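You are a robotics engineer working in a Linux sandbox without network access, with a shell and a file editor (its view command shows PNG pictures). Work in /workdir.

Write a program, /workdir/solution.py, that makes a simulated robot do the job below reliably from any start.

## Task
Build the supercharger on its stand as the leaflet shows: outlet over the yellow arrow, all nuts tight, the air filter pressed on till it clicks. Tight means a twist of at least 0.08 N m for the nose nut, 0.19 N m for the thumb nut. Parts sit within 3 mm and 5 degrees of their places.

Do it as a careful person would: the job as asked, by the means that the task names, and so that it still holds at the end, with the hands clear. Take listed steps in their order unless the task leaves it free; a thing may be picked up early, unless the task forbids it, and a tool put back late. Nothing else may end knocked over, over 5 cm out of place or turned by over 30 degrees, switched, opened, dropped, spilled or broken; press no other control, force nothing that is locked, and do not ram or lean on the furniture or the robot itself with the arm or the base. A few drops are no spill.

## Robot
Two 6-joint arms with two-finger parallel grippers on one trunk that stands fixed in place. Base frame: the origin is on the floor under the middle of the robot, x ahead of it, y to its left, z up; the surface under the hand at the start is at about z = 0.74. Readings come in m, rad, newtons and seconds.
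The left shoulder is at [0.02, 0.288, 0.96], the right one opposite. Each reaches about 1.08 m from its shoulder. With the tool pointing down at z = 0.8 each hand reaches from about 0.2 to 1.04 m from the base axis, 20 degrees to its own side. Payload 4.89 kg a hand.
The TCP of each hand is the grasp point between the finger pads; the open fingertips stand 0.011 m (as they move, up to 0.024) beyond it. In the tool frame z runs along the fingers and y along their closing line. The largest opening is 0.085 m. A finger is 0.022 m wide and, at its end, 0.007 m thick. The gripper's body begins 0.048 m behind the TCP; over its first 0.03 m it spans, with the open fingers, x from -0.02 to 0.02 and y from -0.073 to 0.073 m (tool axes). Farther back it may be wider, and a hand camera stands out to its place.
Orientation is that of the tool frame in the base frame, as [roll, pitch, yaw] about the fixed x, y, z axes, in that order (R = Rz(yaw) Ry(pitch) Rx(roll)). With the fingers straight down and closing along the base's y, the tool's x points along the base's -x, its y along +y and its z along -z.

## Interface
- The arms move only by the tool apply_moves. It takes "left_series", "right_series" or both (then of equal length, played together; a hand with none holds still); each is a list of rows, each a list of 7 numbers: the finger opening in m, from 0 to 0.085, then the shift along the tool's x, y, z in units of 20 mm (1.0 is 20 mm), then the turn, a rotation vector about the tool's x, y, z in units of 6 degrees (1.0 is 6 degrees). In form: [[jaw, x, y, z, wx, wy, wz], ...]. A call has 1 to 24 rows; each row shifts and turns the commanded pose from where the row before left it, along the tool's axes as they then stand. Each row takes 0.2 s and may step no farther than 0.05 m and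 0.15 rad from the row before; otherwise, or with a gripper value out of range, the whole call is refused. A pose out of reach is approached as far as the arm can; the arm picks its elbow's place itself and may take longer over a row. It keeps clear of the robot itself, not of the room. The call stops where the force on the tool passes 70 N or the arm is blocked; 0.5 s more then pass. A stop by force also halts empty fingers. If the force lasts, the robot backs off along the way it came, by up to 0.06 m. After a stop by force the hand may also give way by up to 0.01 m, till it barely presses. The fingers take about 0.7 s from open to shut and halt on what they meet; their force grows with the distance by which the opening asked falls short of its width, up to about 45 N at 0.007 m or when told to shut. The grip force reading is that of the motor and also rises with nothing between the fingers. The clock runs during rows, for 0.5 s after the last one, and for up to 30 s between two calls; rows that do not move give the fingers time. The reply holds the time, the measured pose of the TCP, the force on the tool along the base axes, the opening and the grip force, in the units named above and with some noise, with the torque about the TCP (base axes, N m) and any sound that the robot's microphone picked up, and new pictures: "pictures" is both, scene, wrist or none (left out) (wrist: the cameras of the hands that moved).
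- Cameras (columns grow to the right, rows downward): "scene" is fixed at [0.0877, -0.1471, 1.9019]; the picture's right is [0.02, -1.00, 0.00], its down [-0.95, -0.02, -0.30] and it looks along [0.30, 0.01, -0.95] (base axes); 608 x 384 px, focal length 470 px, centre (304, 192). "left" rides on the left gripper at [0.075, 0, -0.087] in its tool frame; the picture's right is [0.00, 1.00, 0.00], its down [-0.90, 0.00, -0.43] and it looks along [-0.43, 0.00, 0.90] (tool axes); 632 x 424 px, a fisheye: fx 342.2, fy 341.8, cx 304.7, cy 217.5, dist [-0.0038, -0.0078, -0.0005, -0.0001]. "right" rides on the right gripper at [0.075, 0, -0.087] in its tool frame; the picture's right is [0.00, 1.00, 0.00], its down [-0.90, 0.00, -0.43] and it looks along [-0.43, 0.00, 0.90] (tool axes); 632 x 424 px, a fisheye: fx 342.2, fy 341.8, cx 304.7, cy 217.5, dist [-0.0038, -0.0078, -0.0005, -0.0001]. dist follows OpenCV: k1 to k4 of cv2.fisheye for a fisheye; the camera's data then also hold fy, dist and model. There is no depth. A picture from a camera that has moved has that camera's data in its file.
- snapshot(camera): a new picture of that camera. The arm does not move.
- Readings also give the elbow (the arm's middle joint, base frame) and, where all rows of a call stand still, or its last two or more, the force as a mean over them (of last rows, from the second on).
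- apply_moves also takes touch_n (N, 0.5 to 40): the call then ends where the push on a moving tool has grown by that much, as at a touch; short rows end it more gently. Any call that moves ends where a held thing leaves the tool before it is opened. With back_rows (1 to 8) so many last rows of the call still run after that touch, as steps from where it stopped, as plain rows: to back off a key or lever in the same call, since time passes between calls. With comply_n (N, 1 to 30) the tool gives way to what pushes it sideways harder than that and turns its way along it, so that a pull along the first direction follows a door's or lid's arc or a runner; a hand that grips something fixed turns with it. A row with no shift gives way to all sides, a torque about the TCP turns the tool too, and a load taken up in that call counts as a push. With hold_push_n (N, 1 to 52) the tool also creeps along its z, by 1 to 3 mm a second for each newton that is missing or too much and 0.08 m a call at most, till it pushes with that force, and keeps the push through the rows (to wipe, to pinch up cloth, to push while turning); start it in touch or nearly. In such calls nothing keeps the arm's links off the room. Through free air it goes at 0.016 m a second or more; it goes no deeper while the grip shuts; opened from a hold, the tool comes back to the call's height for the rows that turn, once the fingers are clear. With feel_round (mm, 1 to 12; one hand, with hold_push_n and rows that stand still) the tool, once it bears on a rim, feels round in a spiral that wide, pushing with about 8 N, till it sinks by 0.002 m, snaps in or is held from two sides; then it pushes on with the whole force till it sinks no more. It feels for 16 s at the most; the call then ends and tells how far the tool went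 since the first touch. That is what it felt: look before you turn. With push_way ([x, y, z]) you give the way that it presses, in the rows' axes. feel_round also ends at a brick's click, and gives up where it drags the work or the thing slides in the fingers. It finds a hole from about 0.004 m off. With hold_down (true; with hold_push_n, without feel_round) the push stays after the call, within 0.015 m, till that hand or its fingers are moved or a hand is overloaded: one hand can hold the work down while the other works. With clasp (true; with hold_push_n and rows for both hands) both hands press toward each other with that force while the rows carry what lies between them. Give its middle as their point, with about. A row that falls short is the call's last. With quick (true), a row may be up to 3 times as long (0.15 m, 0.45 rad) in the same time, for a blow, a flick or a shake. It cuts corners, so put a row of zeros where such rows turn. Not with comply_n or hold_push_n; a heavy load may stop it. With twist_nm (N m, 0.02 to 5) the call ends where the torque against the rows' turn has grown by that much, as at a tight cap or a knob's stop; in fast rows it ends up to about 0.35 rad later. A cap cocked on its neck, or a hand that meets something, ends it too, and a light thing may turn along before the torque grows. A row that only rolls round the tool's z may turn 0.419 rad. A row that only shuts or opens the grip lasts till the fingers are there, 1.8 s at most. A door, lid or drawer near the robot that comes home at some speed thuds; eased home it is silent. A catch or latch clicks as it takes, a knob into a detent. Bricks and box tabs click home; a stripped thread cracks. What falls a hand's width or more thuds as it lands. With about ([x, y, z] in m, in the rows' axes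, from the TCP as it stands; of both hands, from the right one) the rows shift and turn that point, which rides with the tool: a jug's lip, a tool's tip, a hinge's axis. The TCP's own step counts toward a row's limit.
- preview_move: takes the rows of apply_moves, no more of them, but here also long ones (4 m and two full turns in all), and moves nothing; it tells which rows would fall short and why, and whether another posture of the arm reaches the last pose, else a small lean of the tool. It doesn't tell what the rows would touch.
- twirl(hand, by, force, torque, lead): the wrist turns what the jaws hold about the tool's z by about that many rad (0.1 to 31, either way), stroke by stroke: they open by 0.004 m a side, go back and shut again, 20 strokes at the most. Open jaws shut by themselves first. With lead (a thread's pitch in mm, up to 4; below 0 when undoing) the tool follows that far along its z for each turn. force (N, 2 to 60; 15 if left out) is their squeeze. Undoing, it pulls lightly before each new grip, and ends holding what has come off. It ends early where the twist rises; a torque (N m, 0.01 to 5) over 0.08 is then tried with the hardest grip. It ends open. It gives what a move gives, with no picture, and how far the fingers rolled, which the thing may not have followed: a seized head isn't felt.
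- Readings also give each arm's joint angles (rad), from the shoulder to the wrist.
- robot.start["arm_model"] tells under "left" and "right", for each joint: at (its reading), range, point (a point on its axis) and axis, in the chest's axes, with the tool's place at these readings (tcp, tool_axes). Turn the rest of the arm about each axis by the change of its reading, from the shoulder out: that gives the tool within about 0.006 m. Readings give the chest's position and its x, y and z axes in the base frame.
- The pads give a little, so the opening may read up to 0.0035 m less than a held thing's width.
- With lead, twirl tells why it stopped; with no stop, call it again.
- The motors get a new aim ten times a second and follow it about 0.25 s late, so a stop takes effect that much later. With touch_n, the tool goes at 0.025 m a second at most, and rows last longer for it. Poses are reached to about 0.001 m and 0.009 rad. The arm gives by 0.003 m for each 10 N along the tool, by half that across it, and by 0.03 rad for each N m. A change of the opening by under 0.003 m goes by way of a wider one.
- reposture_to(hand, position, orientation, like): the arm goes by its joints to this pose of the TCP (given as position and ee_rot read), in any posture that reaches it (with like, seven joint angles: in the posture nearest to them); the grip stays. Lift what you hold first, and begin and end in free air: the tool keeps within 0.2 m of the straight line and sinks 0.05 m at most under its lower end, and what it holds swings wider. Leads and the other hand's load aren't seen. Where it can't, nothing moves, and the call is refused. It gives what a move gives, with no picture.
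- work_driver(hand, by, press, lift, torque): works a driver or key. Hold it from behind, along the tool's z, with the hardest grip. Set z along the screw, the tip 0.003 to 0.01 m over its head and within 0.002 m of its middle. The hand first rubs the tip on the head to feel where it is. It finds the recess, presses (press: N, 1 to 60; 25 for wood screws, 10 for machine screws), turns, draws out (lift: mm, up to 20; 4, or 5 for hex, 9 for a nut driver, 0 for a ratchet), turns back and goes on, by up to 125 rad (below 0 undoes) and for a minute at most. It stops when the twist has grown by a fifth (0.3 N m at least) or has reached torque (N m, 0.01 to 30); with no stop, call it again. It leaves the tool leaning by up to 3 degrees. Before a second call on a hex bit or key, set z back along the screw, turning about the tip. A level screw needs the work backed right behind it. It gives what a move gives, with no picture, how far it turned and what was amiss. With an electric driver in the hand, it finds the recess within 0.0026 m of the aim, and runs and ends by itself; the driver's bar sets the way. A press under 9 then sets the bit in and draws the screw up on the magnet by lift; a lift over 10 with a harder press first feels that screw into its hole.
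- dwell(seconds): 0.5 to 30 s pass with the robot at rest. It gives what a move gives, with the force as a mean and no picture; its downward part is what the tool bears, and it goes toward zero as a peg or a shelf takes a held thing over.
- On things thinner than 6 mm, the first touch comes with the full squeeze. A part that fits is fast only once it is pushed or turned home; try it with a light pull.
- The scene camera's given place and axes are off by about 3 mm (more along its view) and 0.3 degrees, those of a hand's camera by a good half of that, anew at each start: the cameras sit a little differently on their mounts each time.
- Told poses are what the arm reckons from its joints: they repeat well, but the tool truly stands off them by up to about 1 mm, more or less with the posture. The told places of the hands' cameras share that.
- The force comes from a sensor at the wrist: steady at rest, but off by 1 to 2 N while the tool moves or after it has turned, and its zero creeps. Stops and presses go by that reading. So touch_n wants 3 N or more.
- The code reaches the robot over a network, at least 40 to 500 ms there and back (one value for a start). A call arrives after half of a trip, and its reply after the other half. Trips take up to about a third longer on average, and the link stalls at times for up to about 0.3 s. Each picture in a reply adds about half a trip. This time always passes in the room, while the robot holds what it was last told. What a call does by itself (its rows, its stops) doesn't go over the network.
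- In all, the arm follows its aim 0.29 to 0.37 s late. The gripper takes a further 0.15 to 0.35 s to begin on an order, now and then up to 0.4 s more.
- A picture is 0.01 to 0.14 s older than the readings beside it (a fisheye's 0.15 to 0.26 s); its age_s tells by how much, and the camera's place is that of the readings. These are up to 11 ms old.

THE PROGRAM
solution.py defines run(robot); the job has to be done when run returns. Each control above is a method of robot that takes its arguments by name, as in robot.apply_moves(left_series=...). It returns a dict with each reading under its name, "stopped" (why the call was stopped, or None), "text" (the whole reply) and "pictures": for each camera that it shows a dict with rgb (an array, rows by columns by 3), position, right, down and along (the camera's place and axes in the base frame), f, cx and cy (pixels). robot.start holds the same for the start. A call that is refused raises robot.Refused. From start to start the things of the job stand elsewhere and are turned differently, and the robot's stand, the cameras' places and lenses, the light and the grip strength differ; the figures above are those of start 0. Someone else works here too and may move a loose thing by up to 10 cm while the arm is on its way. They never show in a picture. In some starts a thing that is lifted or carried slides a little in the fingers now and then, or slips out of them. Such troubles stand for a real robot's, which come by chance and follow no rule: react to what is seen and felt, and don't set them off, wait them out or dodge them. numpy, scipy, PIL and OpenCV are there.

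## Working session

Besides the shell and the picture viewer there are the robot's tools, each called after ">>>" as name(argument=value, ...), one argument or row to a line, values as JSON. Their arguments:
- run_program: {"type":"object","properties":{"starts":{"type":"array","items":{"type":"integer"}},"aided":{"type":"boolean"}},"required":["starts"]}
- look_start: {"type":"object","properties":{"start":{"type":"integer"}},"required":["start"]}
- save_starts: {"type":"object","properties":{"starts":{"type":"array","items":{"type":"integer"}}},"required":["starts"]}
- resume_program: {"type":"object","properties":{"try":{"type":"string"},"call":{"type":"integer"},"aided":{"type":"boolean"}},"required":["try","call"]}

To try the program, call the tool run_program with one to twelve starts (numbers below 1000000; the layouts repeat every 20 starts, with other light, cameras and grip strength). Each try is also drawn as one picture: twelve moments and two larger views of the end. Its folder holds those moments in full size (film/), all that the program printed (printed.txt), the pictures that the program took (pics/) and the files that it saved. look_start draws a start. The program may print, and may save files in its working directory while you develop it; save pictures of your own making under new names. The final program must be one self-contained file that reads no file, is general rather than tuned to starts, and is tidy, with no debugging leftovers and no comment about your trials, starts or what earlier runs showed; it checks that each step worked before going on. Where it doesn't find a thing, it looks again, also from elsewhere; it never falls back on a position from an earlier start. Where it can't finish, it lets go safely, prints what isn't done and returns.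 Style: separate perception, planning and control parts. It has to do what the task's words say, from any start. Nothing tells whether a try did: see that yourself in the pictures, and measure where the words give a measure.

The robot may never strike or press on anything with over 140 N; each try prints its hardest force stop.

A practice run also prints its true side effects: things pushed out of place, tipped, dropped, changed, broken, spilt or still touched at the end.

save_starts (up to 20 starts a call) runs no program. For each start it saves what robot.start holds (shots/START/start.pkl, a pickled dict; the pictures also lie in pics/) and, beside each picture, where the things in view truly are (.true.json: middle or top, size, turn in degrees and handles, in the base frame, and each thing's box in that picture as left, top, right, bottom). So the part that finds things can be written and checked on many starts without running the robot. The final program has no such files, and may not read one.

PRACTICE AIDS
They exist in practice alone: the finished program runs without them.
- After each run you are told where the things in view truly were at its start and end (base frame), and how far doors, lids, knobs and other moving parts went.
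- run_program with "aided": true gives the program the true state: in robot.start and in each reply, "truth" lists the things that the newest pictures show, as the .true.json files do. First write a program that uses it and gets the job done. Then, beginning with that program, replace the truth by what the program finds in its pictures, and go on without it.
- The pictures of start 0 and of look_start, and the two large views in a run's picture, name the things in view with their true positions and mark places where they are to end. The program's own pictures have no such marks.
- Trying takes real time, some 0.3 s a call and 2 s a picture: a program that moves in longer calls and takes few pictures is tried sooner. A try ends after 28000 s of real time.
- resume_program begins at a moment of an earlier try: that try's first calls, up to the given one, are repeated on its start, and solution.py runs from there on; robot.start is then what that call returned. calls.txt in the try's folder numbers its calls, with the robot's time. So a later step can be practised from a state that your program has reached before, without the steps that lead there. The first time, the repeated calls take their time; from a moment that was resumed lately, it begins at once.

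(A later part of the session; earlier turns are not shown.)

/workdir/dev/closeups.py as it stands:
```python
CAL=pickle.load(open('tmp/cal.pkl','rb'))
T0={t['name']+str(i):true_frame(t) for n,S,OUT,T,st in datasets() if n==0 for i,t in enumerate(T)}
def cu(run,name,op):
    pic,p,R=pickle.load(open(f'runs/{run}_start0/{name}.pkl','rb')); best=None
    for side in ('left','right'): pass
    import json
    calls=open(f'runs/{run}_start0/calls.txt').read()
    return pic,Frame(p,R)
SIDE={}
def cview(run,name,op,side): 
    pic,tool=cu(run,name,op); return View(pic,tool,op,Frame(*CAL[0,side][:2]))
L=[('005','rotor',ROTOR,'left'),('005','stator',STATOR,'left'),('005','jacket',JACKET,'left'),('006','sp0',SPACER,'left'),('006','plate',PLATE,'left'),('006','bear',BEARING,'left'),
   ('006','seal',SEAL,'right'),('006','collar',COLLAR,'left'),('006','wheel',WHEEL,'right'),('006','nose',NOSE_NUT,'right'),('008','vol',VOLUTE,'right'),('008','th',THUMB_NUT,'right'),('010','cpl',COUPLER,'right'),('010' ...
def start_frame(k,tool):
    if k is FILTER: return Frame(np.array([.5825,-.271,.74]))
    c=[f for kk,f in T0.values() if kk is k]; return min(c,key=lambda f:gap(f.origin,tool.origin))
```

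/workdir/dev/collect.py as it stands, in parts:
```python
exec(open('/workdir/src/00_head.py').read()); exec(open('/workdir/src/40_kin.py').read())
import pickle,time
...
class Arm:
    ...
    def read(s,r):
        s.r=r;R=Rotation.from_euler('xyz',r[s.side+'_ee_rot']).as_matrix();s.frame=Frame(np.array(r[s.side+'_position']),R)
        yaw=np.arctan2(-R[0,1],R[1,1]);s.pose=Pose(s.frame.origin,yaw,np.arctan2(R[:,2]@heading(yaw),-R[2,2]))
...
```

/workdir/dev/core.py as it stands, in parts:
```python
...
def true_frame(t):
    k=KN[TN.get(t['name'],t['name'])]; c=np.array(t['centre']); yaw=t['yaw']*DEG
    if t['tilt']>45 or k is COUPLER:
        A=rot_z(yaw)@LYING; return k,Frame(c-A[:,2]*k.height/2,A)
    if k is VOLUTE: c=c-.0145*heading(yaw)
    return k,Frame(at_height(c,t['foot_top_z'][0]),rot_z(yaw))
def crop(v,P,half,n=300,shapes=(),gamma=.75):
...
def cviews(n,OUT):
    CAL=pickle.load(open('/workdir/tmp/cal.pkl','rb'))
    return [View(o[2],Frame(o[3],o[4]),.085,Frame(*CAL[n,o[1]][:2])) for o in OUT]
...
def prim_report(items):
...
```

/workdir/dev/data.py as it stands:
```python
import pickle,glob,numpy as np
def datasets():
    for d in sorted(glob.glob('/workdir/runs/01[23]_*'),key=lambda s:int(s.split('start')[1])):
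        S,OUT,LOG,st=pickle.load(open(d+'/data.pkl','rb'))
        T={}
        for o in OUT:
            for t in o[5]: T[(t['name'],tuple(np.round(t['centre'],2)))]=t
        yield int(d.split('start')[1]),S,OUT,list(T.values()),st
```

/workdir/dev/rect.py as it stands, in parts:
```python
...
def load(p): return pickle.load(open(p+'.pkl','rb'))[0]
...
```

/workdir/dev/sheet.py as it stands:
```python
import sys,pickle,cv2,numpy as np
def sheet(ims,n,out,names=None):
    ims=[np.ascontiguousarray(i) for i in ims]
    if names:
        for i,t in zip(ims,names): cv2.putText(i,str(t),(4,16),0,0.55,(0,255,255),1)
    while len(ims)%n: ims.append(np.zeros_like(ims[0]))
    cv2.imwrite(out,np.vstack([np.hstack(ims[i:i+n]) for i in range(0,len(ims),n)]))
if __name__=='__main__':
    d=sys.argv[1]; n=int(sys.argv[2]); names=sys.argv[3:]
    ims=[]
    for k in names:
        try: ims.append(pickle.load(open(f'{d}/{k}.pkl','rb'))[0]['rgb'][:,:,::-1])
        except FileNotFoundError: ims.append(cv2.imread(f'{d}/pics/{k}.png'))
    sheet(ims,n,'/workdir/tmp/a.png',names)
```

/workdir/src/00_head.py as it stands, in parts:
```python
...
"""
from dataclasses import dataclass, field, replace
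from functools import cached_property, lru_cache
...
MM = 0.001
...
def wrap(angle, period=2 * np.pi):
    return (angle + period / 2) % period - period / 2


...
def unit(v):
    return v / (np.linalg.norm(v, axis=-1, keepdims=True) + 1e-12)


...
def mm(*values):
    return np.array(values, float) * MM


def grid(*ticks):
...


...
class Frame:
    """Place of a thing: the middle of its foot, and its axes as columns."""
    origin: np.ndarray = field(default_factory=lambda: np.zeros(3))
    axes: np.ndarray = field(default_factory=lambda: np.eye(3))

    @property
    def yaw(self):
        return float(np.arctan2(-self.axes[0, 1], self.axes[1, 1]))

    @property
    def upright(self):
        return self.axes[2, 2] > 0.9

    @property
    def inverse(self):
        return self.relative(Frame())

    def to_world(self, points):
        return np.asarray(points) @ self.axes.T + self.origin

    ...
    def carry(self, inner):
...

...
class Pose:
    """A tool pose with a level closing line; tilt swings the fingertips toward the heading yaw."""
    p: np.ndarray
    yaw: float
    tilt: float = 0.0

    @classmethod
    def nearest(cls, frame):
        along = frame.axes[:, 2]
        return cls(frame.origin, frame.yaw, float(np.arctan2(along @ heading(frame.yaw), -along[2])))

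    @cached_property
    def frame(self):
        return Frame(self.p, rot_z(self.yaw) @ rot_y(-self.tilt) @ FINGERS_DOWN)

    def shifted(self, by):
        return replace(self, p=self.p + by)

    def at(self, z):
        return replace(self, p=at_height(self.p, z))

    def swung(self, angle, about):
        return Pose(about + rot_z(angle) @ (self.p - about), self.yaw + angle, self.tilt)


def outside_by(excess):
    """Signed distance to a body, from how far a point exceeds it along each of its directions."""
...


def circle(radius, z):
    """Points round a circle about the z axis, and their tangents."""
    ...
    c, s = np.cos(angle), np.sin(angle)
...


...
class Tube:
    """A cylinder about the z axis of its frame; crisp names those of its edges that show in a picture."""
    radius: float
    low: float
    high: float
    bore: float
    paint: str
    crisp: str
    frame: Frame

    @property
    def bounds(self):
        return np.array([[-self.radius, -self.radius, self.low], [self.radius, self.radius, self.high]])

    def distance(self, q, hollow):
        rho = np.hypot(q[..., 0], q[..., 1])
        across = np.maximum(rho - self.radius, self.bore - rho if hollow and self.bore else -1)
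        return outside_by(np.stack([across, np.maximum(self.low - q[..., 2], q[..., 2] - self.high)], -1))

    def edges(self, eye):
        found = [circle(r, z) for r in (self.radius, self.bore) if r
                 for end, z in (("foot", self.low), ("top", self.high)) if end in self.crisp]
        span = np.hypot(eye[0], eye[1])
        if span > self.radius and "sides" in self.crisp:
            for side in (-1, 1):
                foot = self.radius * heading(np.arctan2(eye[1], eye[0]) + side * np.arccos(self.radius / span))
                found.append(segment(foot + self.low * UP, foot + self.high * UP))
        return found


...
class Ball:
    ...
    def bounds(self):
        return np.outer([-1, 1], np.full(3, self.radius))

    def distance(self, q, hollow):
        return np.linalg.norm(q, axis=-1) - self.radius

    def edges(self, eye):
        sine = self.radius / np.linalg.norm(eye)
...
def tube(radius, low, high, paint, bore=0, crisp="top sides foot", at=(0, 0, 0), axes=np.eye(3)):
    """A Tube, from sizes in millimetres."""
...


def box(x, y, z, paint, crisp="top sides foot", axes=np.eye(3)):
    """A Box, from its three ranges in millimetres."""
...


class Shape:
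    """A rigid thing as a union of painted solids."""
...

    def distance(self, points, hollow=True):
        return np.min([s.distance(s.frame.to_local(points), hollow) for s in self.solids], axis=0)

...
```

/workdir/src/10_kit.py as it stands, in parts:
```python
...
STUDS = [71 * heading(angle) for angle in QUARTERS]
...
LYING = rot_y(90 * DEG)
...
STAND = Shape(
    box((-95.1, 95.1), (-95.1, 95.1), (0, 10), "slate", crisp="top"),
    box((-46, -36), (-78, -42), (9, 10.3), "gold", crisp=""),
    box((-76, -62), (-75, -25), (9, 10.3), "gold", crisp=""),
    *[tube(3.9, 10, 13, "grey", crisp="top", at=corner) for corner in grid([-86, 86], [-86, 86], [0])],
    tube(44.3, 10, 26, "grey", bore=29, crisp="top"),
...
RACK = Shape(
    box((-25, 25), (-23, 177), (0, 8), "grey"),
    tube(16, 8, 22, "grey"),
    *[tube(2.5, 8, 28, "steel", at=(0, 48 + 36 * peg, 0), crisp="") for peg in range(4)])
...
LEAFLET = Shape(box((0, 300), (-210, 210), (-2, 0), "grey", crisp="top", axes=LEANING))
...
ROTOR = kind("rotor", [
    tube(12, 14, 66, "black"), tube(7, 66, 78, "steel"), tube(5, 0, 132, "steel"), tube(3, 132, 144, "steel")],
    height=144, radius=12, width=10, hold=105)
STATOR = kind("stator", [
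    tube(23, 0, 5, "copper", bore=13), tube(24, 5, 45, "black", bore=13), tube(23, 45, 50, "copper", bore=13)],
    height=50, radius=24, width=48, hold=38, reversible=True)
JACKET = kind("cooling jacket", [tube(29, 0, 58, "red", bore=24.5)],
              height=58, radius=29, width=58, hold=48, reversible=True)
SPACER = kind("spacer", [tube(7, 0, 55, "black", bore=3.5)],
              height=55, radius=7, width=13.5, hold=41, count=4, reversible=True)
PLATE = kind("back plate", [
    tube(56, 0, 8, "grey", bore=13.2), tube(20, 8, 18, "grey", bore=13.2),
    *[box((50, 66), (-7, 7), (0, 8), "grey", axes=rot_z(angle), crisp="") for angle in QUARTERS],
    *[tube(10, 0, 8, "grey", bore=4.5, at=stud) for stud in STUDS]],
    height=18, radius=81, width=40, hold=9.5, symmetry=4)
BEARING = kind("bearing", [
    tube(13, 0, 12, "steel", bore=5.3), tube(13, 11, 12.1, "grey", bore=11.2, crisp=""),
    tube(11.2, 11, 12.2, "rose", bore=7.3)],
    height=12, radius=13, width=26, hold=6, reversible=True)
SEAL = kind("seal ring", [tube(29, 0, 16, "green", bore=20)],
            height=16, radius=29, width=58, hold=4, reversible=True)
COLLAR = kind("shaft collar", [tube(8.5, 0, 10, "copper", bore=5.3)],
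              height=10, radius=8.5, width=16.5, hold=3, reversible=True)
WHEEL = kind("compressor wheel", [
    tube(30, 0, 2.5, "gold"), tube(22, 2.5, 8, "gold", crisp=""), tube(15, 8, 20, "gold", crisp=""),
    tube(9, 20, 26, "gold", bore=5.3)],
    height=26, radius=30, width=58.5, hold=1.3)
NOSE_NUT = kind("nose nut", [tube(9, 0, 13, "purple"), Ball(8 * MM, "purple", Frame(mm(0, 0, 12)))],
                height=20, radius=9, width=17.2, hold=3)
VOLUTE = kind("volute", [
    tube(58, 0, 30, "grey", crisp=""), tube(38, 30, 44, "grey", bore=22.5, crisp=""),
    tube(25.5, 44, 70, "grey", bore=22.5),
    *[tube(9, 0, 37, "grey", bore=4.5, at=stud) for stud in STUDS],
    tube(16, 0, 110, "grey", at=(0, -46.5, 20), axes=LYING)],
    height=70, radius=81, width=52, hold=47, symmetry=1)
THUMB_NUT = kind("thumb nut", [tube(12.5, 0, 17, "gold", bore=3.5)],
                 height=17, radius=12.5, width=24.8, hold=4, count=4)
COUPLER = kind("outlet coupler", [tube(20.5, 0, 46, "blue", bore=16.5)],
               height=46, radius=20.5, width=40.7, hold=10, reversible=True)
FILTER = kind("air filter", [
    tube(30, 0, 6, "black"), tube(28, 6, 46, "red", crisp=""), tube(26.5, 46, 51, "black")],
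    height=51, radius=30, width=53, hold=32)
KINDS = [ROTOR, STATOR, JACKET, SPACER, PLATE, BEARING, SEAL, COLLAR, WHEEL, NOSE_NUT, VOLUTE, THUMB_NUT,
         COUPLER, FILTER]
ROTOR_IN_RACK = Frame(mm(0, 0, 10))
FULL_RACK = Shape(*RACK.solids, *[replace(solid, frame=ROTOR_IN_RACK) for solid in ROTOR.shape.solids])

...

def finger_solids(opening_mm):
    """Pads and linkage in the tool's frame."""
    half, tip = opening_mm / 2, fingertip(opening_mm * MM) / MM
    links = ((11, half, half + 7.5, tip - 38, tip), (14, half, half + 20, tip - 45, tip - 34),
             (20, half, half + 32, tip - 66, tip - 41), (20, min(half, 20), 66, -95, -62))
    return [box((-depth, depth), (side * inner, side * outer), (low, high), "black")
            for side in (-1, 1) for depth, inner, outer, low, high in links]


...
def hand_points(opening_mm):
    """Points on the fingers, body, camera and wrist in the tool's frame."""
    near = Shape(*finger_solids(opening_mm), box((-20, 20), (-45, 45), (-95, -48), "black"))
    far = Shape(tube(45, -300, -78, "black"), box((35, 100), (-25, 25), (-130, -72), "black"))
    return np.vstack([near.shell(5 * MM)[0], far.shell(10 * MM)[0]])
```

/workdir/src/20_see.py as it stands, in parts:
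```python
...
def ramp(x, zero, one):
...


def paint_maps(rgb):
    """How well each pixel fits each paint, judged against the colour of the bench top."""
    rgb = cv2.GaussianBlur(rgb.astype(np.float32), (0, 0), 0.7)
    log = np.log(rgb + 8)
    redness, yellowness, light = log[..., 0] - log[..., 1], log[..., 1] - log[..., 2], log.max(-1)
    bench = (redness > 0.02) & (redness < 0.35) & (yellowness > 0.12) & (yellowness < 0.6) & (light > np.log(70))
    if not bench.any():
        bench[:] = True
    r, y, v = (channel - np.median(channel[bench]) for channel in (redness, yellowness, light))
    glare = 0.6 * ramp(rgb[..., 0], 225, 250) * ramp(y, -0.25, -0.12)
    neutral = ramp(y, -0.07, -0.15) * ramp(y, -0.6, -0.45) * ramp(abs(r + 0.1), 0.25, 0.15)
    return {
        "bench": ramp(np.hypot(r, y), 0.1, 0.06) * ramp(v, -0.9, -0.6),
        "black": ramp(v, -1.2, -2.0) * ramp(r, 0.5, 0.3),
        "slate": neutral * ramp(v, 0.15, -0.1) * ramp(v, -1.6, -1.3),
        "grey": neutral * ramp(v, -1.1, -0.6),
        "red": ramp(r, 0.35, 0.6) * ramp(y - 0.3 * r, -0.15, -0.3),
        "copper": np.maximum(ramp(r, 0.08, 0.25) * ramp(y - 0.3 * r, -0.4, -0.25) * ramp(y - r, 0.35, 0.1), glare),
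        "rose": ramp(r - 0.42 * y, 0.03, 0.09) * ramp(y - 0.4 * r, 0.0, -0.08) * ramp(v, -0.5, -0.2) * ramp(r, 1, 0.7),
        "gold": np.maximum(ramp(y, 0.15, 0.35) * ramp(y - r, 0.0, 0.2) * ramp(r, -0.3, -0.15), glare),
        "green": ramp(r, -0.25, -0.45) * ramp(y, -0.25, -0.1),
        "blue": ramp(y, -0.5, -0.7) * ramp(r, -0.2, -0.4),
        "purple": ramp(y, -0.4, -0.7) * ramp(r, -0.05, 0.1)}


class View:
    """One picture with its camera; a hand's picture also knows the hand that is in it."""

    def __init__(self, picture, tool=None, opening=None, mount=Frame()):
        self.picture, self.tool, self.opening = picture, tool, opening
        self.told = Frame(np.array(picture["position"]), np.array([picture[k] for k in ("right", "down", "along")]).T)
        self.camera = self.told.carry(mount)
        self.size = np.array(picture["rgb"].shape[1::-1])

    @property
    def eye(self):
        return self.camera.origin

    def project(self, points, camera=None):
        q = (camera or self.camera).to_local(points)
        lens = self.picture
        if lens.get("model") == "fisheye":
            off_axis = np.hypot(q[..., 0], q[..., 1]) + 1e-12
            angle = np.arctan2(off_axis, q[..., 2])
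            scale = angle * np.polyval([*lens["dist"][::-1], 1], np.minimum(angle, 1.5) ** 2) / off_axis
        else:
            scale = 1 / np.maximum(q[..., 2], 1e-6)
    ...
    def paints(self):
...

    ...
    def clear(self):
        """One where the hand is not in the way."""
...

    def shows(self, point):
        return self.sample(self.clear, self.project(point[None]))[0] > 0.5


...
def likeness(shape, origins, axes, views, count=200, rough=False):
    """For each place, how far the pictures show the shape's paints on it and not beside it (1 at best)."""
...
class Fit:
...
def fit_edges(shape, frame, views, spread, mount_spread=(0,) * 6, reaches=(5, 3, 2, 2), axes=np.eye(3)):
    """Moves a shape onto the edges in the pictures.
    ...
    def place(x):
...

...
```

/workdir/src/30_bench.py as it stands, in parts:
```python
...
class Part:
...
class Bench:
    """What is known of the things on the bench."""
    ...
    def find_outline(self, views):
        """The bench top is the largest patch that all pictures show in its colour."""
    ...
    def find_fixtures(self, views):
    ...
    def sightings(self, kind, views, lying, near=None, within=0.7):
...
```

View /workdir/tmp/a.png

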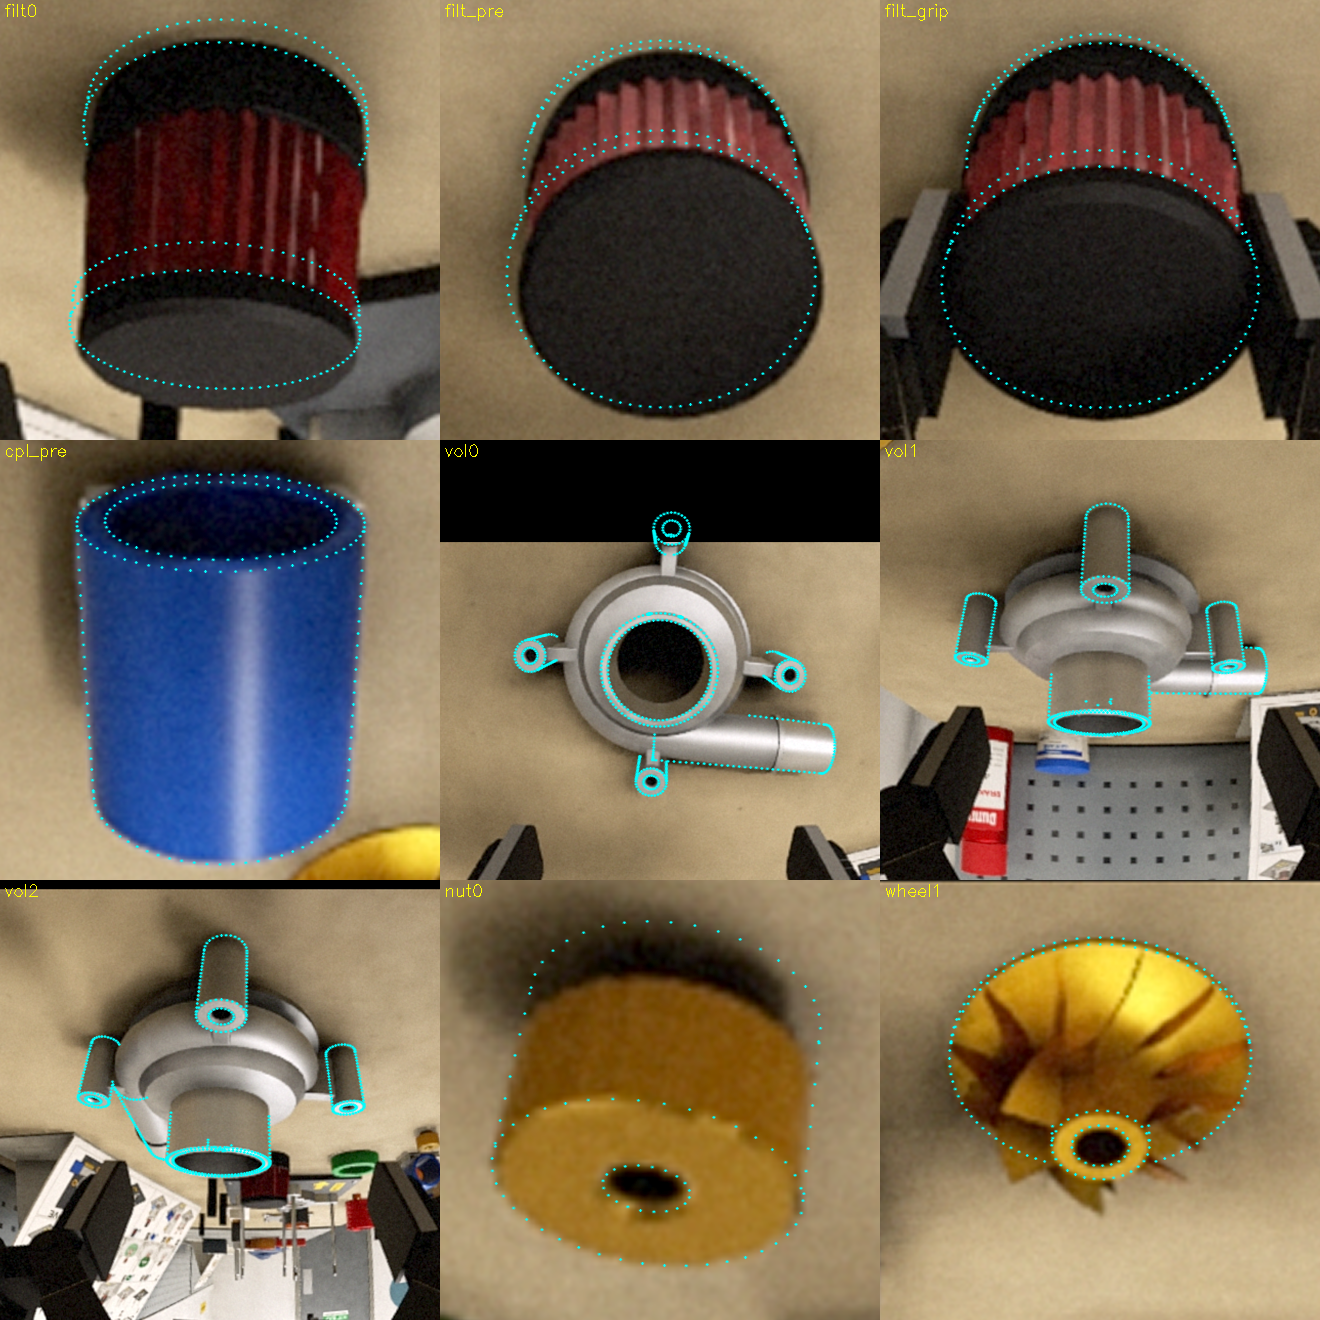

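```bash
cd /workdir && python3 - <<'EOF'
s=open('src/10_kit.py').read()
s=s.replace('tube(30, 0, 6, "black"), tube(28, 6, 46, "red", crisp="")','tube(30, 0, 13, "black"), tube(28, 13, 46, "red", crisp="")')
s=s.replace('[tube(12.5, 0, 17, "gold", bore=3.5)]','[tube(7, 0, 5, "steel", crisp=""), tube(12.5, 5, 17, "gold", bore=3.5)]')
s=s.replace('[tube(9, 0, 13, "purple"), Ball(8 * MM, "purple", Frame(mm(0, 0, 12)))]','[tube(8.6, 0, 11.5, "purple", crisp="sides foot"), Ball(8.5 * MM, "purple", Frame(mm(0, 0, 11.5)))]')
open('src/10_kit.py','w').write(s)
EOF
cat > tmp/t3.py <<'EOF'
exec(open("dev/core.py").read()); exec(open("dev/closeups.py").read())
C={ROTOR:[('005','rotor_pre','left'),('004','rotor0','left')],STATOR:[('005','stator_pre','left'),('004','stator0','left')],JACKET:[('005','jacket_pre','left'),('004','jack0','left')],SPACER:[('006','sp0_pre','left'),('006','sp1_pre','left'),('004','spacer0','left')],
PLATE:[('006','plate_pre','left'),('004','plate0','left'),('004','plate1','left')],BEARING:[('006','bear_pre','left'),('004','bear0','left')],SEAL:[('004','seal0','right')],COLLAR:[('006','collar_pre','left'),('004','collar0','left')],
WHEEL:[('006','wheel_pre','right'),('004','wheel0','right'),('004','wheel1','right')],NOSE_NUT:[('006','nose_pre','right'),('007','nose_pre','right')],VOLUTE:[('008','vol_pre','right'),('004','vol0','right'),('004','vol1','right'),('004','vol2','right')],
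THUMB_NUT:[('008','th_pre','right'),('004','nut0','right')],COUPLER:[('009','cpl_pre','right'),('004','cpl0','right'),('004','cpl1','right')],FILTER:[('009','filt_pre','right'),('009','filt_grip','right'),('004','filt0','right')]}
for k,l in C.items():
    if sys.argv[1:] and k.name.split()[-1] not in sys.argv[1:]: continue
    items=[];print(k.name,end=' ')
    for run,nm,side in l:
        v=cview(run,nm,min(.085,k.width+.02) if 'pre' in nm else k.width if 'grip' in nm else .085,side); f=start_frame(k,v.tool)
        fit=fit_edges(k.shape,f,[v],[.003,.003,0,0,0,.05*(k.symmetry>0 or k is COUPLER)],reaches=(12,8,4,2,2))
        print((fit.frame.origin-f.origin)[:2]*1e3,'%.2f'%fit.support,end=' '); items.append((k.shape,fit.frame,v))
    print(); prim_report(items)
EOF
python3 tmp/t3.py | cut -c1-110
```

```text
rotor [-0.64 -0.05] 0.73 [0.49 1.03] 0.67 
   r12.0 z14.0 rim n 41 found 0.59 dr,dz [ 0.43 -0.2 ] mad 1.30
   r12.0 z66.0 rim n 65 found 0.77 dr,dz [-0.71 -0.4 ] mad 0.64
   r12.0 z40.0 side n 104 found 0.97 dr,dz [-0.31  0.  ] mad 0.23
   r7.0 z66.0 rim n 25 found 1.00 dr,dz [0.16 0.08] mad 0.23
   r7.0 z78.0 rim n 34 found 1.00 dr,dz [-0.06 -0.32] mad 0.36
   r7.0 z72.0 side n 20 found 1.00 dr,dz [-0.11  0.  ] mad 0.29
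   r5.0 z132.0 rim n 16 found 1.00 dr,dz [-0.12 -0.74] mad 0.34
   r5.0 z66.0 side n 30 found 1.00 dr,dz [-0.15  0.01] mad 0.25
   r3.0 z144.0 rim n 20 found 1.00 dr,dz [-0.02 -0.42] mad 0.25
   r5.0 z0.0 rim n 11 found 0.91 dr,dz [1.29 1.86] mad 0.37
stator [-0.6  -0.11] 0.69 [0.95 0.28] 0.11 
   r23.0 z0.0 rim n 23 found 0.96 dr,dz [-0.78 -1.26] mad 0.61
   r13.0 z0.0 rim n 25 found 0.48 dr,dz [-0.12  0.65] mad 0.85
   r13.0 z5.0 rim n 56 found 0.43 dr,dz [ 0.13 -0.09] mad 1.02
   r24.0 z5.0 rim n 62 found 0.58 dr,dz [-0.59 -1.48] mad 0.76
   r24.0 z45.0 rim n 88 found 0.64 dr,dz [-0.06  0.1 ] mad 0.75
   r13.0 z45.0 rim n 100 found 0.52 dr,dz [ 0.48 -1.66] mad 0.47
   r24.0 z25.0 side n 80 found 0.55 dr,dz [-0.21  0.  ] mad 0.47
   r23.0 z45.0 rim n 60 found 0.58 dr,dz [ 0.28 -0.22] mad 0.52
   r23.0 z50.0 rim n 152 found 0.64 dr,dz [0.13 0.14] mad 0.69
   r13.0 z50.0 rim n 86 found 0.53 dr,dz [-0.27 -0.58] mad 0.40
cooling jacket [-0.84 -0.23] 0.82 [-0.73 -0.12] 0.82 
   r29.0 z0.0 rim n 66 found 1.00 dr,dz [-0.22  1.34] mad 0.22
   r29.0 z58.0 rim n 180 found 1.00 dr,dz [-0.11 -0.49] mad 0.22
   r24.5 z0.0 rim n 76 found 1.00 dr,dz [-0.45  2.3 ] mad 0.33
   r24.5 z58.0 rim n 162 found 0.96 dr,dz [-0.03 -0.83] mad 0.33
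   r29.0 z29.0 side n 116 found 0.99 dr,dz [-0.16  0.  ] mad 0.35
spacer [ 0.1  -0.15] 0.89 [-0.34  0.02] 0.94 [ 0.   -0.38] 0.79 
   r7.0 z0.0 rim n 36 found 1.00 dr,dz [-0.14  0.61] mad 0.22
   r7.0 z55.0 rim n 69 found 1.00 dr,dz [-0.08 -0.78] mad 0.17
   r3.5 z55.0 rim n 60 found 0.85 dr,dz [-0.02 -0.15] mad 0.89
   r7.0 z27.5 side n 162 found 0.97 dr,dz [-0.29 -0.  ] mad 0.30
back plate [0.17 0.4 ] 0.75 [-0.48  0.12] 0.74 [0.33 0.28] 0.71 
   r56.0 z0.0 rim n 43 found 0.93 dr,dz [0.1  1.03] mad 0.31
   r56.0 z8.0 rim n 201 found 1.00 dr,dz [0.   0.42] mad 0.28
   r13.2 z0.0 rim n 54 found 0.93 dr,dz [ 1.12 -2.85] mad 0.71
   r20.0 z18.0 rim n 198 found 0.91 dr,dz [-0.11 -0.48] mad 0.55
   r13.2 z18.0 rim n 132 found 0.99 dr,dz [ 0.15 -0.35] mad 0.25
   r20.0 z13.0 side n 20 found 1.00 dr,dz [-0.06 -0.  ] mad 1.08
   r10.0 z0.0 rim n 86 found 0.98 dr,dz [-0.01  1.06] mad 0.38
   r10.0 z8.0 rim n 226 found 0.99 dr,dz [-0.05  0.14] mad 0.37
   r4.5 z0.0 rim n 50 found 0.86 dr,dz [-0.39  1.3 ] mad 1.05
   r4.5 z8.0 rim n 189 found 0.98 dr,dz [0.32 0.82] mad 0.50
   r10.0 z4.0 side n 51 found 0.98 dr,dz [-0.28 -0.01] mad 0.57
bearing [0.11 0.01] 0.64 [-0.22  0.15] 0.73 
   r13.0 z0.0 rim n 40 found 1.00 dr,dz [-0.04  0.24] mad 0.34
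   r13.0 z12.0 rim n 86 found 0.99 dr,dz [ 0.15 -0.6 ] mad 0.34
   r5.3 z0.0 rim n 15 found 0.93 dr,dz [0.12 0.34] mad 0.31
   r5.3 z12.0 rim n 40 found 1.00 dr,dz [ 0.02 -0.98] mad 0.44
   r13.0 z6.0 side n 24 found 0.96 dr,dz [ 0.06 -0.  ] mad 0.93
   r11.2 z11.0 rim n 56 found 1.00 dr,dz [-0.31  1.06] mad 0.24
   r11.2 z12.2 rim n 74 found 1.00 dr,dz [-0.28 -0.12] mad 0.36
   r7.3 z11.0 rim n 38 found 0.95 dr,dz [0.38 1.01] mad 0.19
   r7.3 z12.2 rim n 48 found 1.00 dr,dz [ 0.36 -0.03] mad 0.28
seal ring [-0.73 -0.14] 0.85 
   r29.0 z0.0 rim n 16 found 1.00 dr,dz [0.04 0.32] mad 0.20
   r29.0 z16.0 rim n 90 found 1.00 dr,dz [ 0.09 -0.01] mad 0.27
   r20.0 z0.0 rim n 46 found 1.00 dr,dz [0.27 1.83] mad 0.29
   r20.0 z16.0 rim n 66 found 1.00 dr,dz [ 0.31 -0.14] mad 0.15
   r29.0 z8.0 side n 16 found 1.00 dr,dz [ 0.03 -0.  ] mad 0.12
shaft collar [-0.36  0.29] 0.97 [-0.35  0.32] 0.84 
   r8.5 z0.0 rim n 28 found 0.96 dr,dz [-0.13  0.48] mad 0.12
   r8.5 z10.0 rim n 56 found 1.00 dr,dz [ 0.03 -0.39] mad 0.25
   r5.3 z0.0 rim n 17 found 0.94 dr,dz [-0.28  1.89] mad 0.32
   r5.3 z10.0 rim n 40 found 1.00 dr,dz [-0.16 -0.37] mad 0.24
   r8.5 z5.0 side n 20 found 1.00 dr,dz [-0.28  0.  ] mad 0.42
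compressor wheel [-0.71  0.6 ] 0.83 [-0.81  1.15] 0.84 [-0.82  1.04] 0.81 
   r30.0 z0.0 rim n 101 found 1.00 dr,dz [-0.04  0.09] mad 0.25
   r30.0 z2.5 rim n 259 found 0.98 dr,dz [-0.02 -0.39] mad 0.31
   r9.0 z26.0 rim n 90 found 1.00 dr,dz [-0.37  0.66] mad 0.21
   r5.3 z26.0 rim n 60 found 1.00 dr,dz [-0.34  0.62] mad 0.22
   r9.0 z23.0 side n 18 found 1.00 dr,dz [-0.53  0.  ] mad 0.61
nose nut [0.38 0.16] 0.87 [0.34 0.34] 0.92 
   r8.6 z0.0 rim n 28 found 1.00 dr,dz [-0.09 -0.2 ] mad 0.21
   r8.6 z5.8 side n 20 found 1.00 dr,dz [-0.2 -0. ] mad 0.47
   ball n 28 found 1.00 dr,dz [ 0.6  -1.28] mad 0.22
volute [-0.27  0.12] 0.83 [-0.47  0.05] 0.78 [-0.77 -0.45] 0.73 [-0.3  -1.16] 0.68 
   r25.5 z70.0 rim n 340 found 1.00 dr,dz [ 0.31 -0.31] mad 0.70
   r22.5 z70.0 rim n 300 found 1.00 dr,dz [-0.09  0.3 ] mad 0.38
   r25.5 z57.0 side n 104 found 0.94 dr,dz [ 0.43 -0.01] mad 0.50
   r9.0 z37.0 rim n 398 found 0.98 dr,dz [-0.12 -0.43] mad 0.37
   r4.5 z37.0 rim n 265 found 0.95 dr,dz [0.14 0.29] mad 0.37
   r9.0 z18.5 side n 398 found 0.89 dr,dz [-0.01  0.03] mad 0.47
   r9.0 z0.0 rim n 136 found 0.94 dr,dz [-0.11  1.25] mad 0.55
   r4.5 z0.0 rim n 20 found 1.00 dr,dz [-0.62  0.32] mad 0.22
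   r16.0 z0.0 rim n 44 found 0.48 dr,dz [ 0.09 -0.02] mad 0.72
   r16.0 z110.0 rim n 91 found 1.00 dr,dz [-0.03  0.17] mad 0.23
   r16.0 z55.0 side n 127 found 0.93 dr,dz [-0.06 -0.  ] mad 0.46
thumb nut [-0.16  0.65] 0.75 [0.07 1.44] 0.77 
   r12.5 z5.0 rim n 41 found 1.00 dr,dz [-0.68 -0.34] mad 0.32
   r12.5 z17.0 rim n 82 found 1.00 dr,dz [-0.08 -0.28] mad 0.36
   r3.5 z17.0 rim n 40 found 1.00 dr,dz [-0.41 -0.43] mad 0.43
   r12.5 z11.0 side n 24 found 1.00 dr,dz [-0.33 -0.01] mad 0.50
outlet coupler [-0.5   1.24] 0.79 [-1.38  0.94] 0.93 [1.04 0.6 ] 0.88 
   r20.5 z0.0 rim n 137 found 0.95 dr,dz [-0.23 -0.12] mad 0.42
   r20.5 z46.0 rim n 135 found 1.00 dr,dz [-0.27 -0.02] mad 0.26
   r16.5 z0.0 rim n 55 found 1.00 dr,dz [-0.75  0.44] mad 0.43
   r20.5 z23.0 side n 138 found 1.00 dr,dz [ 0.07 -0.  ] mad 0.31
   r16.5 z46.0 rim n 55 found 1.00 dr,dz [0.55 0.14] mad 0.16
air filter [2.87 3.24] 0.90 [3.14 0.34] 0.58 [2.04 4.92] 0.62 
   r30.0 z0.0 rim n 114 found 1.00 dr,dz [0.28 0.15] mad 0.44
   r30.0 z13.0 rim n 137 found 0.86 dr,dz [0.28 0.27] mad 0.72
   r30.0 z6.5 side n 36 found 1.00 dr,dz [-0.11  0.01] mad 0.28
   r26.5 z46.0 rim n 103 found 0.92 dr,dz [-0.08  0.05] mad 0.31
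   r26.5 z51.0 rim n 232 found 0.88 dr,dz [0.06 0.2 ] mad 0.48
```

```bash
cd /workdir && df -h /workdir | tail -1; ls runs/013_start0 runs/013_start0/pics | head -20; python3 - <<'EOF'
import re
s=open('src/00_head.py').read()
s=s.replace("from dataclasses import","from copy import copy\nfrom dataclasses import")
s=s.replace('''    def distance(self, q, hollow):
        rho =''','''    @property
    def hull(self):
        return np.vstack([circle(self.radius, z)[0][::2] for z in np.linspace(self.low, self.high, 3)])

    def distance(self, q, hollow):
        rho =''')
s=s.replace('''        return np.outer([-1, 1], np.full(3, self.radius))
''','''        return np.outer([-1, 1], np.full(3, self.radius))

    @property
    def hull(self):
        return self.radius * unit(grid(*np.linspace(*self.bounds, 4).T))
''')
s=s.replace('''    crisp: str
    frame: Frame

    def distance(self, q, hollow):
        return outside_by(np.maximum(self.bounds[0]''','''    crisp: str
    frame: Frame

    @property
    def hull(self):
        return grid(*np.linspace(*self.bounds, 5).T)

    def distance(self, q, hollow):
        return outside_by(np.maximum(self.bounds[0]''')
s=s.replace('''    def distance(self, points, hollow=True):
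        return np.min''','''    def placed(self, frame):
        """The solids as they stand when the shape is at that place."""
        return [replace(solid, frame=frame.carry(solid.frame)) for solid in self.solids]

    def distance(self, points, hollow=True):
        return np.min''')
open('src/00_head.py','w').write(s)

s=open('src/10_kit.py').read()
s=s.replace('''    tube(23, 0, 5, "copper", bore=13), tube(24, 5, 45, "black", bore=13), tube(23, 45, 50, "copper", bore=13)],''',
'''    tube(22.6, 0, 5, "copper", bore=13, crisp="foot"), tube(23.8, 5, 45, "dark", bore=13, crisp="sides"),
    tube(23, 45, 50, "copper", bore=13, crisp="top")],''')
s=s.replace('[tube(7, 0, 55, "black", bore=3.5)]','[tube(6.8, 0.3, 54.6, "dark", bore=3.5)]')
s=s.replace('tube(12, 14, 66, "black")','tube(11.8, 14, 66, "dark")')
s=s.replace('[tube(29, 0, 58, "red", bore=24.5)]','[tube(28.9, 0.5, 57.5, "red", bore=24.5)]')
s=s.replace('''    tube(13, 0, 12, "steel", bore=5.3), tube(13, 11, 12.1, "grey", bore=11.2, crisp=""),
    tube(11.2, 11, 12.2, "rose", bore=7.3)],''','''    tube(13, 0.3, 11.5, "steel", bore=5.3), tube(13, 11, 11.6, "grey", bore=11, crisp=""),
    tube(11, 11, 12, "rose", bore=7.6, crisp="top")],''')
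s=s.replace('[tube(8.5, 0, 10, "copper", bore=5.3)]','[tube(8.4, 0.3, 9.7, "copper", bore=5.2)]')
s=s.replace('tube(9, 20, 26, "gold", bore=5.3)','tube(8.7, 20, 26.3, "gold", bore=5.1, crisp="top")')
s=s.replace('tube(8.6, 0, 11.5, "purple", crisp="sides foot"), Ball(8.5 * MM, "purple", Frame(mm(0, 0, 11.5)))','tube(8.5, 0, 10.8, "purple", crisp="sides foot"), Ball(8.9 * MM, "purple", Frame(mm(0, 0, 10.8)))')
s=s.replace('tube(12.5, 5, 17, "gold", bore=3.5)','tube(12.2, 5.5, 16.8, "gold", bore=3.2)')
s=s.replace('''    tube(58, 0, 30, "grey", crisp=""), tube(38, 30, 44, "grey", bore=22.5, crisp=""),
    tube(25.5, 44, 70, "grey", bore=22.5),
    *[tube(9, 0, 37, "grey", bore=4.5, at=stud) for stud in STUDS],
    tube(16, 0, 110, "grey", at=(0, -46.5, 20), axes=LYING)],''','''    tube(52, 0, 30, "cast", crisp=""), tube(38, 30, 44, "cast", bore=22.5, crisp=""),
    tube(25.8, 44, 70, "cast", bore=22.5),
    *[tube(9, 0.5, 36.7, "cast", bore=4.5, at=stud) for stud in STUDS],
    tube(16, 0, 60, "cast", at=(0, -46.5, 20), axes=LYING, crisp="sides"),
    tube(16, 60, 110, "grey", at=(0, -46.5, 20), axes=LYING, crisp="sides top")],''')
s=s.replace('FULL_RACK = Shape(*RACK.solids, *[replace(solid, frame=ROTOR_IN_RACK) for solid in ROTOR.shape.solids])','FULL_RACK = Shape(*RACK.solids, *ROTOR.shape.placed(ROTOR_IN_RACK))')
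s=s.replace('''def finger_solids(opening_mm):
    """Pads and linkage in the tool's frame."""''','''def fingers(opening_mm):
    """Pads and linkage in the tool's frame."""''')
s=s.replace('''    return [box((-depth, depth), (side * inner, side * outer), (low, high), "black")
            for side in (-1, 1) for depth, inner, outer, low, high in links]''','''    return Shape(*[box((-depth, depth), (side * inner, side * outer), (low, high), "black")
                   for side in (-1, 1) for depth, inner, outer, low, high in links])''')
s=s.replace('*finger_solids(opening_mm),','*fingers(opening_mm).solids,')
open('src/10_kit.py','w').write(s)

s=open('src/20_see.py').read()
a=s.index('class View:'); b=s.index('    @property\n    def eye')
s=s[:a]+'''class View:
    """One picture with its camera; a hand's picture also knows the hand that is in it."""

    def __init__(self, picture, tool=None, opening=None, mount=Frame()):
        self.picture, self.tool = picture, tool
        self.camera = told_camera(picture).carry(mount)
        self.paints = {name: image.astype(np.float32) for name, image in paint_maps(picture["rgb"]).items()}
        self.tones = cv2.GaussianBlur(np.sqrt(picture["rgb"].astype(np.float32) + 4), (0, 0), 0.8)
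        self.clear = np.ones(picture["rgb"].shape[:2], np.float32)
        if tool:
            self.clear[-20:] = 0
            self.clear = self.without(fingers(round(opening / MM)).placed(tool)).clear

'''+s[b:]
s=s.replace('class View:','''def told_camera(picture):
    return Frame(np.array(picture["position"]), np.array([picture[k] for k in ("right", "down", "along")]).T)


class View:''')
a=s.index('    @cached_property\n    def paints'); b=s.index('    def shows')
s=s[:a]+'''    def without(self, solids):
        """This view with the given solids blotted out."""
        mask = np.ones_like(self.clear)
        for solid in solids:
            pixels = self.project(solid.frame.to_world(solid.hull)).astype(np.int32)
            cv2.fillConvexPoly(mask, cv2.convexHull(pixels), 0)
        view = copy(self)
        view.clear = self.clear * cv2.erode(mask, np.ones((7, 7)))
        return view

'''+s[b:]
s=s.replace('''        "slate":''','''        "dark": ramp(v, -0.7, -1.7) * ramp(r, 0.5, 0.3),
        "cast": ramp(y, -0.04, -0.12) * ramp(y, -0.6, -0.45) * ramp(abs(r + 0.1), 0.25, 0.15) * ramp(v, -2.2, -1.6),
        "slate":''')
open('src/20_see.py','w').write(s)
EOF
cat > tmp/s.py <<'EOF'
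exec(open("dev/core.py").read())
want=[int(a) for a in sys.argv[1:]]
R={}
for n,S,OUT,T,st in datasets():
    if want and n not in want: continue
    V=cviews(n,OUT); vs=[V[i] for i in (0,1,2,6,7,8)]
    B=Bench(Frame(S)); t0=time.time(); B.find_outline(vs); B.find_fixtures(vs)
    TF=[true_frame(t) for t in T]
    fixed=STAND.placed(B.stand)[1:]+LEAFLET.placed(B.leaflet)+ROTOR.shape.placed(B.loose[0].frame)
    vs=[v.without(fixed) for v in vs]
    for k in KINDS[1:]:
        for lying in ([True] if k is COUPLER else [False,True] if k is SPACER else [False]):
            for sc,p in B.sightings(k,vs,lying):
                loc=p.middle-S
                if abs(loc[1])>.56: continue
                fit=fit_edges(k.shape,p.frame,[v for v in vs if v.shows(p.middle)] or vs,[.004,.004,0,0,0,.1*(k.symmetry>0 or lying)],reaches=(4,2))
                p.frame=fit.frame
                e,nm,up=min((np.linalg.norm(Part(kk,f).middle-p.middle),kk.name,f.upright) for kk,f in TF)
                tag='T' if e<.006 and nm==k.name and up!=lying else 'x' if e<.04 else '?'
                R.setdefault(k.name+'L'*lying,[]).append((tag,sc,fit.support,n,e))
for k,r in R.items():
    t=[x for x in r if x[0]=='T']
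    print(k,len(t),'err %.1f'%(max([x[4] for x in t],default=0)*1e3),'T:',*['%d/%d'%(x[1]*100,x[2]*100) for x in sorted(t,key=lambda x:x[1]*x[2])[:4]],
      '| x:',*['%d/%d'%(x[1]*100,x[2]*100) for x in sorted([x for x in r if x[0]=='x'],key=lambda x:-x[1]*x[2])[:3]],
      '| ?:',*['%d/%d'%(x[1]*100,x[2]*100) for x in sorted([x for x in r if x[0]=='?'],key=lambda x:-x[1]*x[2])[{'thumb nut':21,'air filter':6}.get(k,0):][:6]])
EOF
time python3 tmp/s.py
```

```text
/dev/vda        252G  2.0G   80G   3% /
runs/013_start0:
calls.txt
data.pkl
film
film.png
pics
printed.txt
solution.py

runs/013_start0/pics:
000_left.json
000_left.png
000_right.json
000_right.png
000_scene.json
000_scene.png
005_right.json
005_right.png
008_right.json
008_right.png
stator 8 err 1.3 T: 44/74 49/73 51/77 50/78 | x: 13/45 14/38 11/38 | ?: 9/43 8/27
cooling jacket 10 err 2.5 T: 65/58 56/67 74/61 67/76 | x: 48/37 24/38 29/24 | ?: 48/100 51/54 50/54 47/58 52/51 45/56
spacer 29 err 2.4 T: 58/50 54/60 61/55 50/71 | x: 61/59 50/59 50/59 | ?: 78/90 78/80 78/80 65/61 67/50 34/56
spacerL 8 err 2.7 T: 71/74 78/78 79/81 79/82 | x: 59/76 61/69 49/73 | ?: 75/88 73/85 80/76 60/86 72/70 70/66
back plate 8 err 2.5 T: 46/39 51/38 53/48 63/77 | x: 52/53 54/46 54/36 | ?: 42/37 50/31 56/20 43/26 53/21 48/21
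bearing 8 err 2.1 T: 52/74 58/70 70/74 72/73 | x: 22/39 16/52 17/42 | ?: 32/74 24/67 24/66 20/66 24/54 19/57
seal ring 8 err 1.7 T: 84/80 84/83 87/85 88/85 | x: 13/22 17/12 | ?: 22/21 19/24 20/21 16/21 21/16 21/16
shaft collar 8 err 1.7 T: 45/78 57/73 54/78 65/76 | x: 44/47 45/44 42/47 | ?: 51/70 49/60 53/50 45/50 30/27 51/15
compressor wheel 8 err 2.4 T: 58/68 52/79 57/77 53/86 | x: 26/23 28/18 27/16 | ?: 32/29 27/31 33/24 28/24 27/23 29/22
nose nut 9 err 2.4 T: 67/86 72/84 74/95 76/92 | x: | ?:
volute 5 err 1.8 T: 49/78 47/81 52/79 52/80 | x: 40/26 38/26 38/23 | ?: 47/29 52/23 52/20 44/23 40/24 41/23
thumb nut 8 err 2.2 T: 64/71 77/86 79/89 79/92 | x: 31/58 24/60 25/55 | ?: 75/86 67/85 72/71 26/57
outlet couplerL 8 err 2.7 T: 72/65 74/69 76/69 75/74 | x: 69/46 62/40 | ?: 79/88 69/55 62/50 68/45 59/50 61/47
air filter 0 err 0.0 T: | x: 22/62 24/56 25/53 | ?: 52/63 36/66 18/63
real	2m36.485s
user	2m54.809s
sys	0m1.220s
```

```bash
cd /workdir && cat > tmp/cache.py <<'EOF'
exec(open("dev/core.py").read())
C={}
for n,S,OUT,T,st in datasets():
    V=cviews(n,OUT); vs=[V[i] for i in (0,1,2,6,7,8)]
    B=Bench(Frame(S)); B.find_outline(vs); B.find_fixtures(vs)
    C[n]=(B.outline,(B.leaflet.origin,B.leaflet.axes),(B.rack.origin,B.rack.axes))
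    h=B.outline.points[np.unique(B.outline.convex_hull)]-S[:2]; print(n,h.min(0),h.max(0))
pickle.dump(C,open('tmp/fix.pkl','wb'))
EOF
python3 tmp/cache.py; cat >> dev/core.py <<'EOF'
def benches(want=()):
    C=pickle.load(open('/workdir/tmp/fix.pkl','rb'))
    for n,S,OUT,T,st in datasets():
        if want and n not in want: continue
        V=cviews(n,OUT); vs=[V[i] for i in (0,1,2,6,7,8)]
        B=Bench(Frame(S)); B.outline=C[n][0]; B.leaflet=Frame(*C[n][1]); B.rack=Frame(*C[n][2]); B.loose.append(Part(ROTOR,B.rack.carry(ROTOR_IN_RACK)))
        yield n,B,vs,[true_frame(t) for t in T]
EOF
cat > tmp/s3.py <<'EOF'
exec(open("dev/core.py").read())
for n,B,vs,TF in benches():
    fixed=STAND.placed(B.stand)[1:]+LEAFLET.placed(B.leaflet)+ROTOR.shape.placed(B.loose[0].frame)
    vs=[v.without(fixed) for v in vs]; print(n)
    for k in (SPACER,COLLAR,COUPLER,VOLUTE):
            lying=k is COUPLER
            for sc,p in B.sightings(k,vs,lying):
                loc=p.middle-B.stand.origin
                e,nm,up=min((np.linalg.norm(Part(kk,f).middle-p.middle),kk.name,f.upright) for kk,f in TF)
                if k is VOLUTE and nm=='volute': print('    vol %.2f e%.0f dyaw %.0f'%(sc,e*1e3,wrap(p.frame.yaw-[f.yaw for kk,f in TF if kk is VOLUTE][0])/DEG),end='')
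                elif e>.04 and sc>.5 and abs(loc[1])<.58 and k is not VOLUTE: print('  ',k.name[-6:],'%.2f'%sc,loc[:2],sum(v.shows(p.middle) for v in vs),end='')
    print()
EOF
python3 tmp/s3.py
```

```text
0 [-0.25 -0.62] [0.42 0.67]
2 [-0.25 -0.62] [0.43 0.66]
6 [-0.24 -0.62] [0.46 0.62]
9 [-0.24 -0.62] [0.44 0.66]
14 [-0.25 -0.62] [0.43 0.65]
15 [-0.25 -0.62] [0.46 0.62]
18 [-0.25 -0.62] [0.46 0.62]
19 [-0.24 -0.62] [0.47 0.62]
0
   spacer 0.68 [ 0.36 -0.54] 0   spacer 0.66 [ 0.37 -0.56] 1   oupler 0.61 [ 0.4  -0.45] 1    vol 0.49 e1 dyaw -1
2
   spacer 0.66 [0.01 0.08] 1   spacer 0.52 [ 0.37 -0.55] 0   spacer 0.52 [ 0.37 -0.55] 0   collar 0.54 [ 0.39 -0.52] 1   oupler 0.80 [ 0.43 -0.5 ] 1   oupler 0.67 [ 0.42 -0.44] 1    vol 0.38 e31 dyaw -17
6
   spacer 0.79 [ 0.36 -0.54] 0   spacer 0.78 [ 0.35 -0.53] 0   spacer 0.78 [ 0.35 -0.53] 0   collar 0.56 [ 0.38 -0.57] 0   oupler 0.69 [ 0.42 -0.5 ] 1   oupler 0.68 [ 0.42 -0.44] 1
9
   spacer 0.61 [ 0.37 -0.54] 0   spacer 0.61 [ 0.37 -0.54] 0   collar 0.59 [ 0.38 -0.56] 1   collar 0.52 [ 0.4  -0.52] 1   oupler 0.62 [ 0.41 -0.44] 1    vol 0.57 e2 dyaw 1
14
    vol 0.47 e1 dyaw -1    vol 0.41 e76 dyaw 145
15
    vol 0.53 e2 dyaw 1    vol 0.53 e2 dyaw 1
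18

19
   collar 0.66 [ 0.38 -0.56] 0   collar 0.51 [ 0.4  -0.52] 1   oupler 0.60 [ 0.41 -0.46] 1   oupler 0.57 [ 0.45 -0.44] 1    vol 0.41 e77 dyaw 148    vol 0.41 e25 dyaw -16
```

```bash
cd /workdir && cat > tmp/s4.py <<'EOF'
exec(open("dev/core.py").read())
ims=[]
for n,B,vs,TF in benches():
  for K in (VOLUTE,PLATE):
    f=[f for k,f in TF if k is K][0]
    print(n,K.name,'%.2f'%likeness(K.shape,f.origin[None],f.axes,vs)[0],end='  ')
    if n in (2,6,18,19) and K is VOLUTE or n in(14,19) and K is PLATE:
        v=min(vs,key=lambda v:np.linalg.norm(v.eye-f.origin) if v.shows(f.origin) else 9)
        ims.append(crop(v,f.origin+[0,0,.03],.12,240)); 
        for pn in ('cast','grey'):
            w=copy(v); w.picture=dict(v.picture,rgb=np.dstack([(v.paints[pn]*255).astype(np.uint8)]*3)); ims.append(crop(w,f.origin+[0,0,.03],.12,240,gamma=1))
sheet(ims,6,'tmp/a.png')
EOF
rm -f tmp/a.png; python3 tmp/s4.py
```

```text
0 volute 0.48  0 back plate 0.74  2 volute 0.52  2 back plate 0.73  6 volute 0.50  6 back plate 0.70  9 volute 0.52  9 back plate 0.79  14 volute 0.46  14 back plate 0.71  15 volute 0.50  15 back plate 0.74  18 volute 0.46  18 back plate 0.57  19 volute 0.46  19 back plate 0.68  
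```

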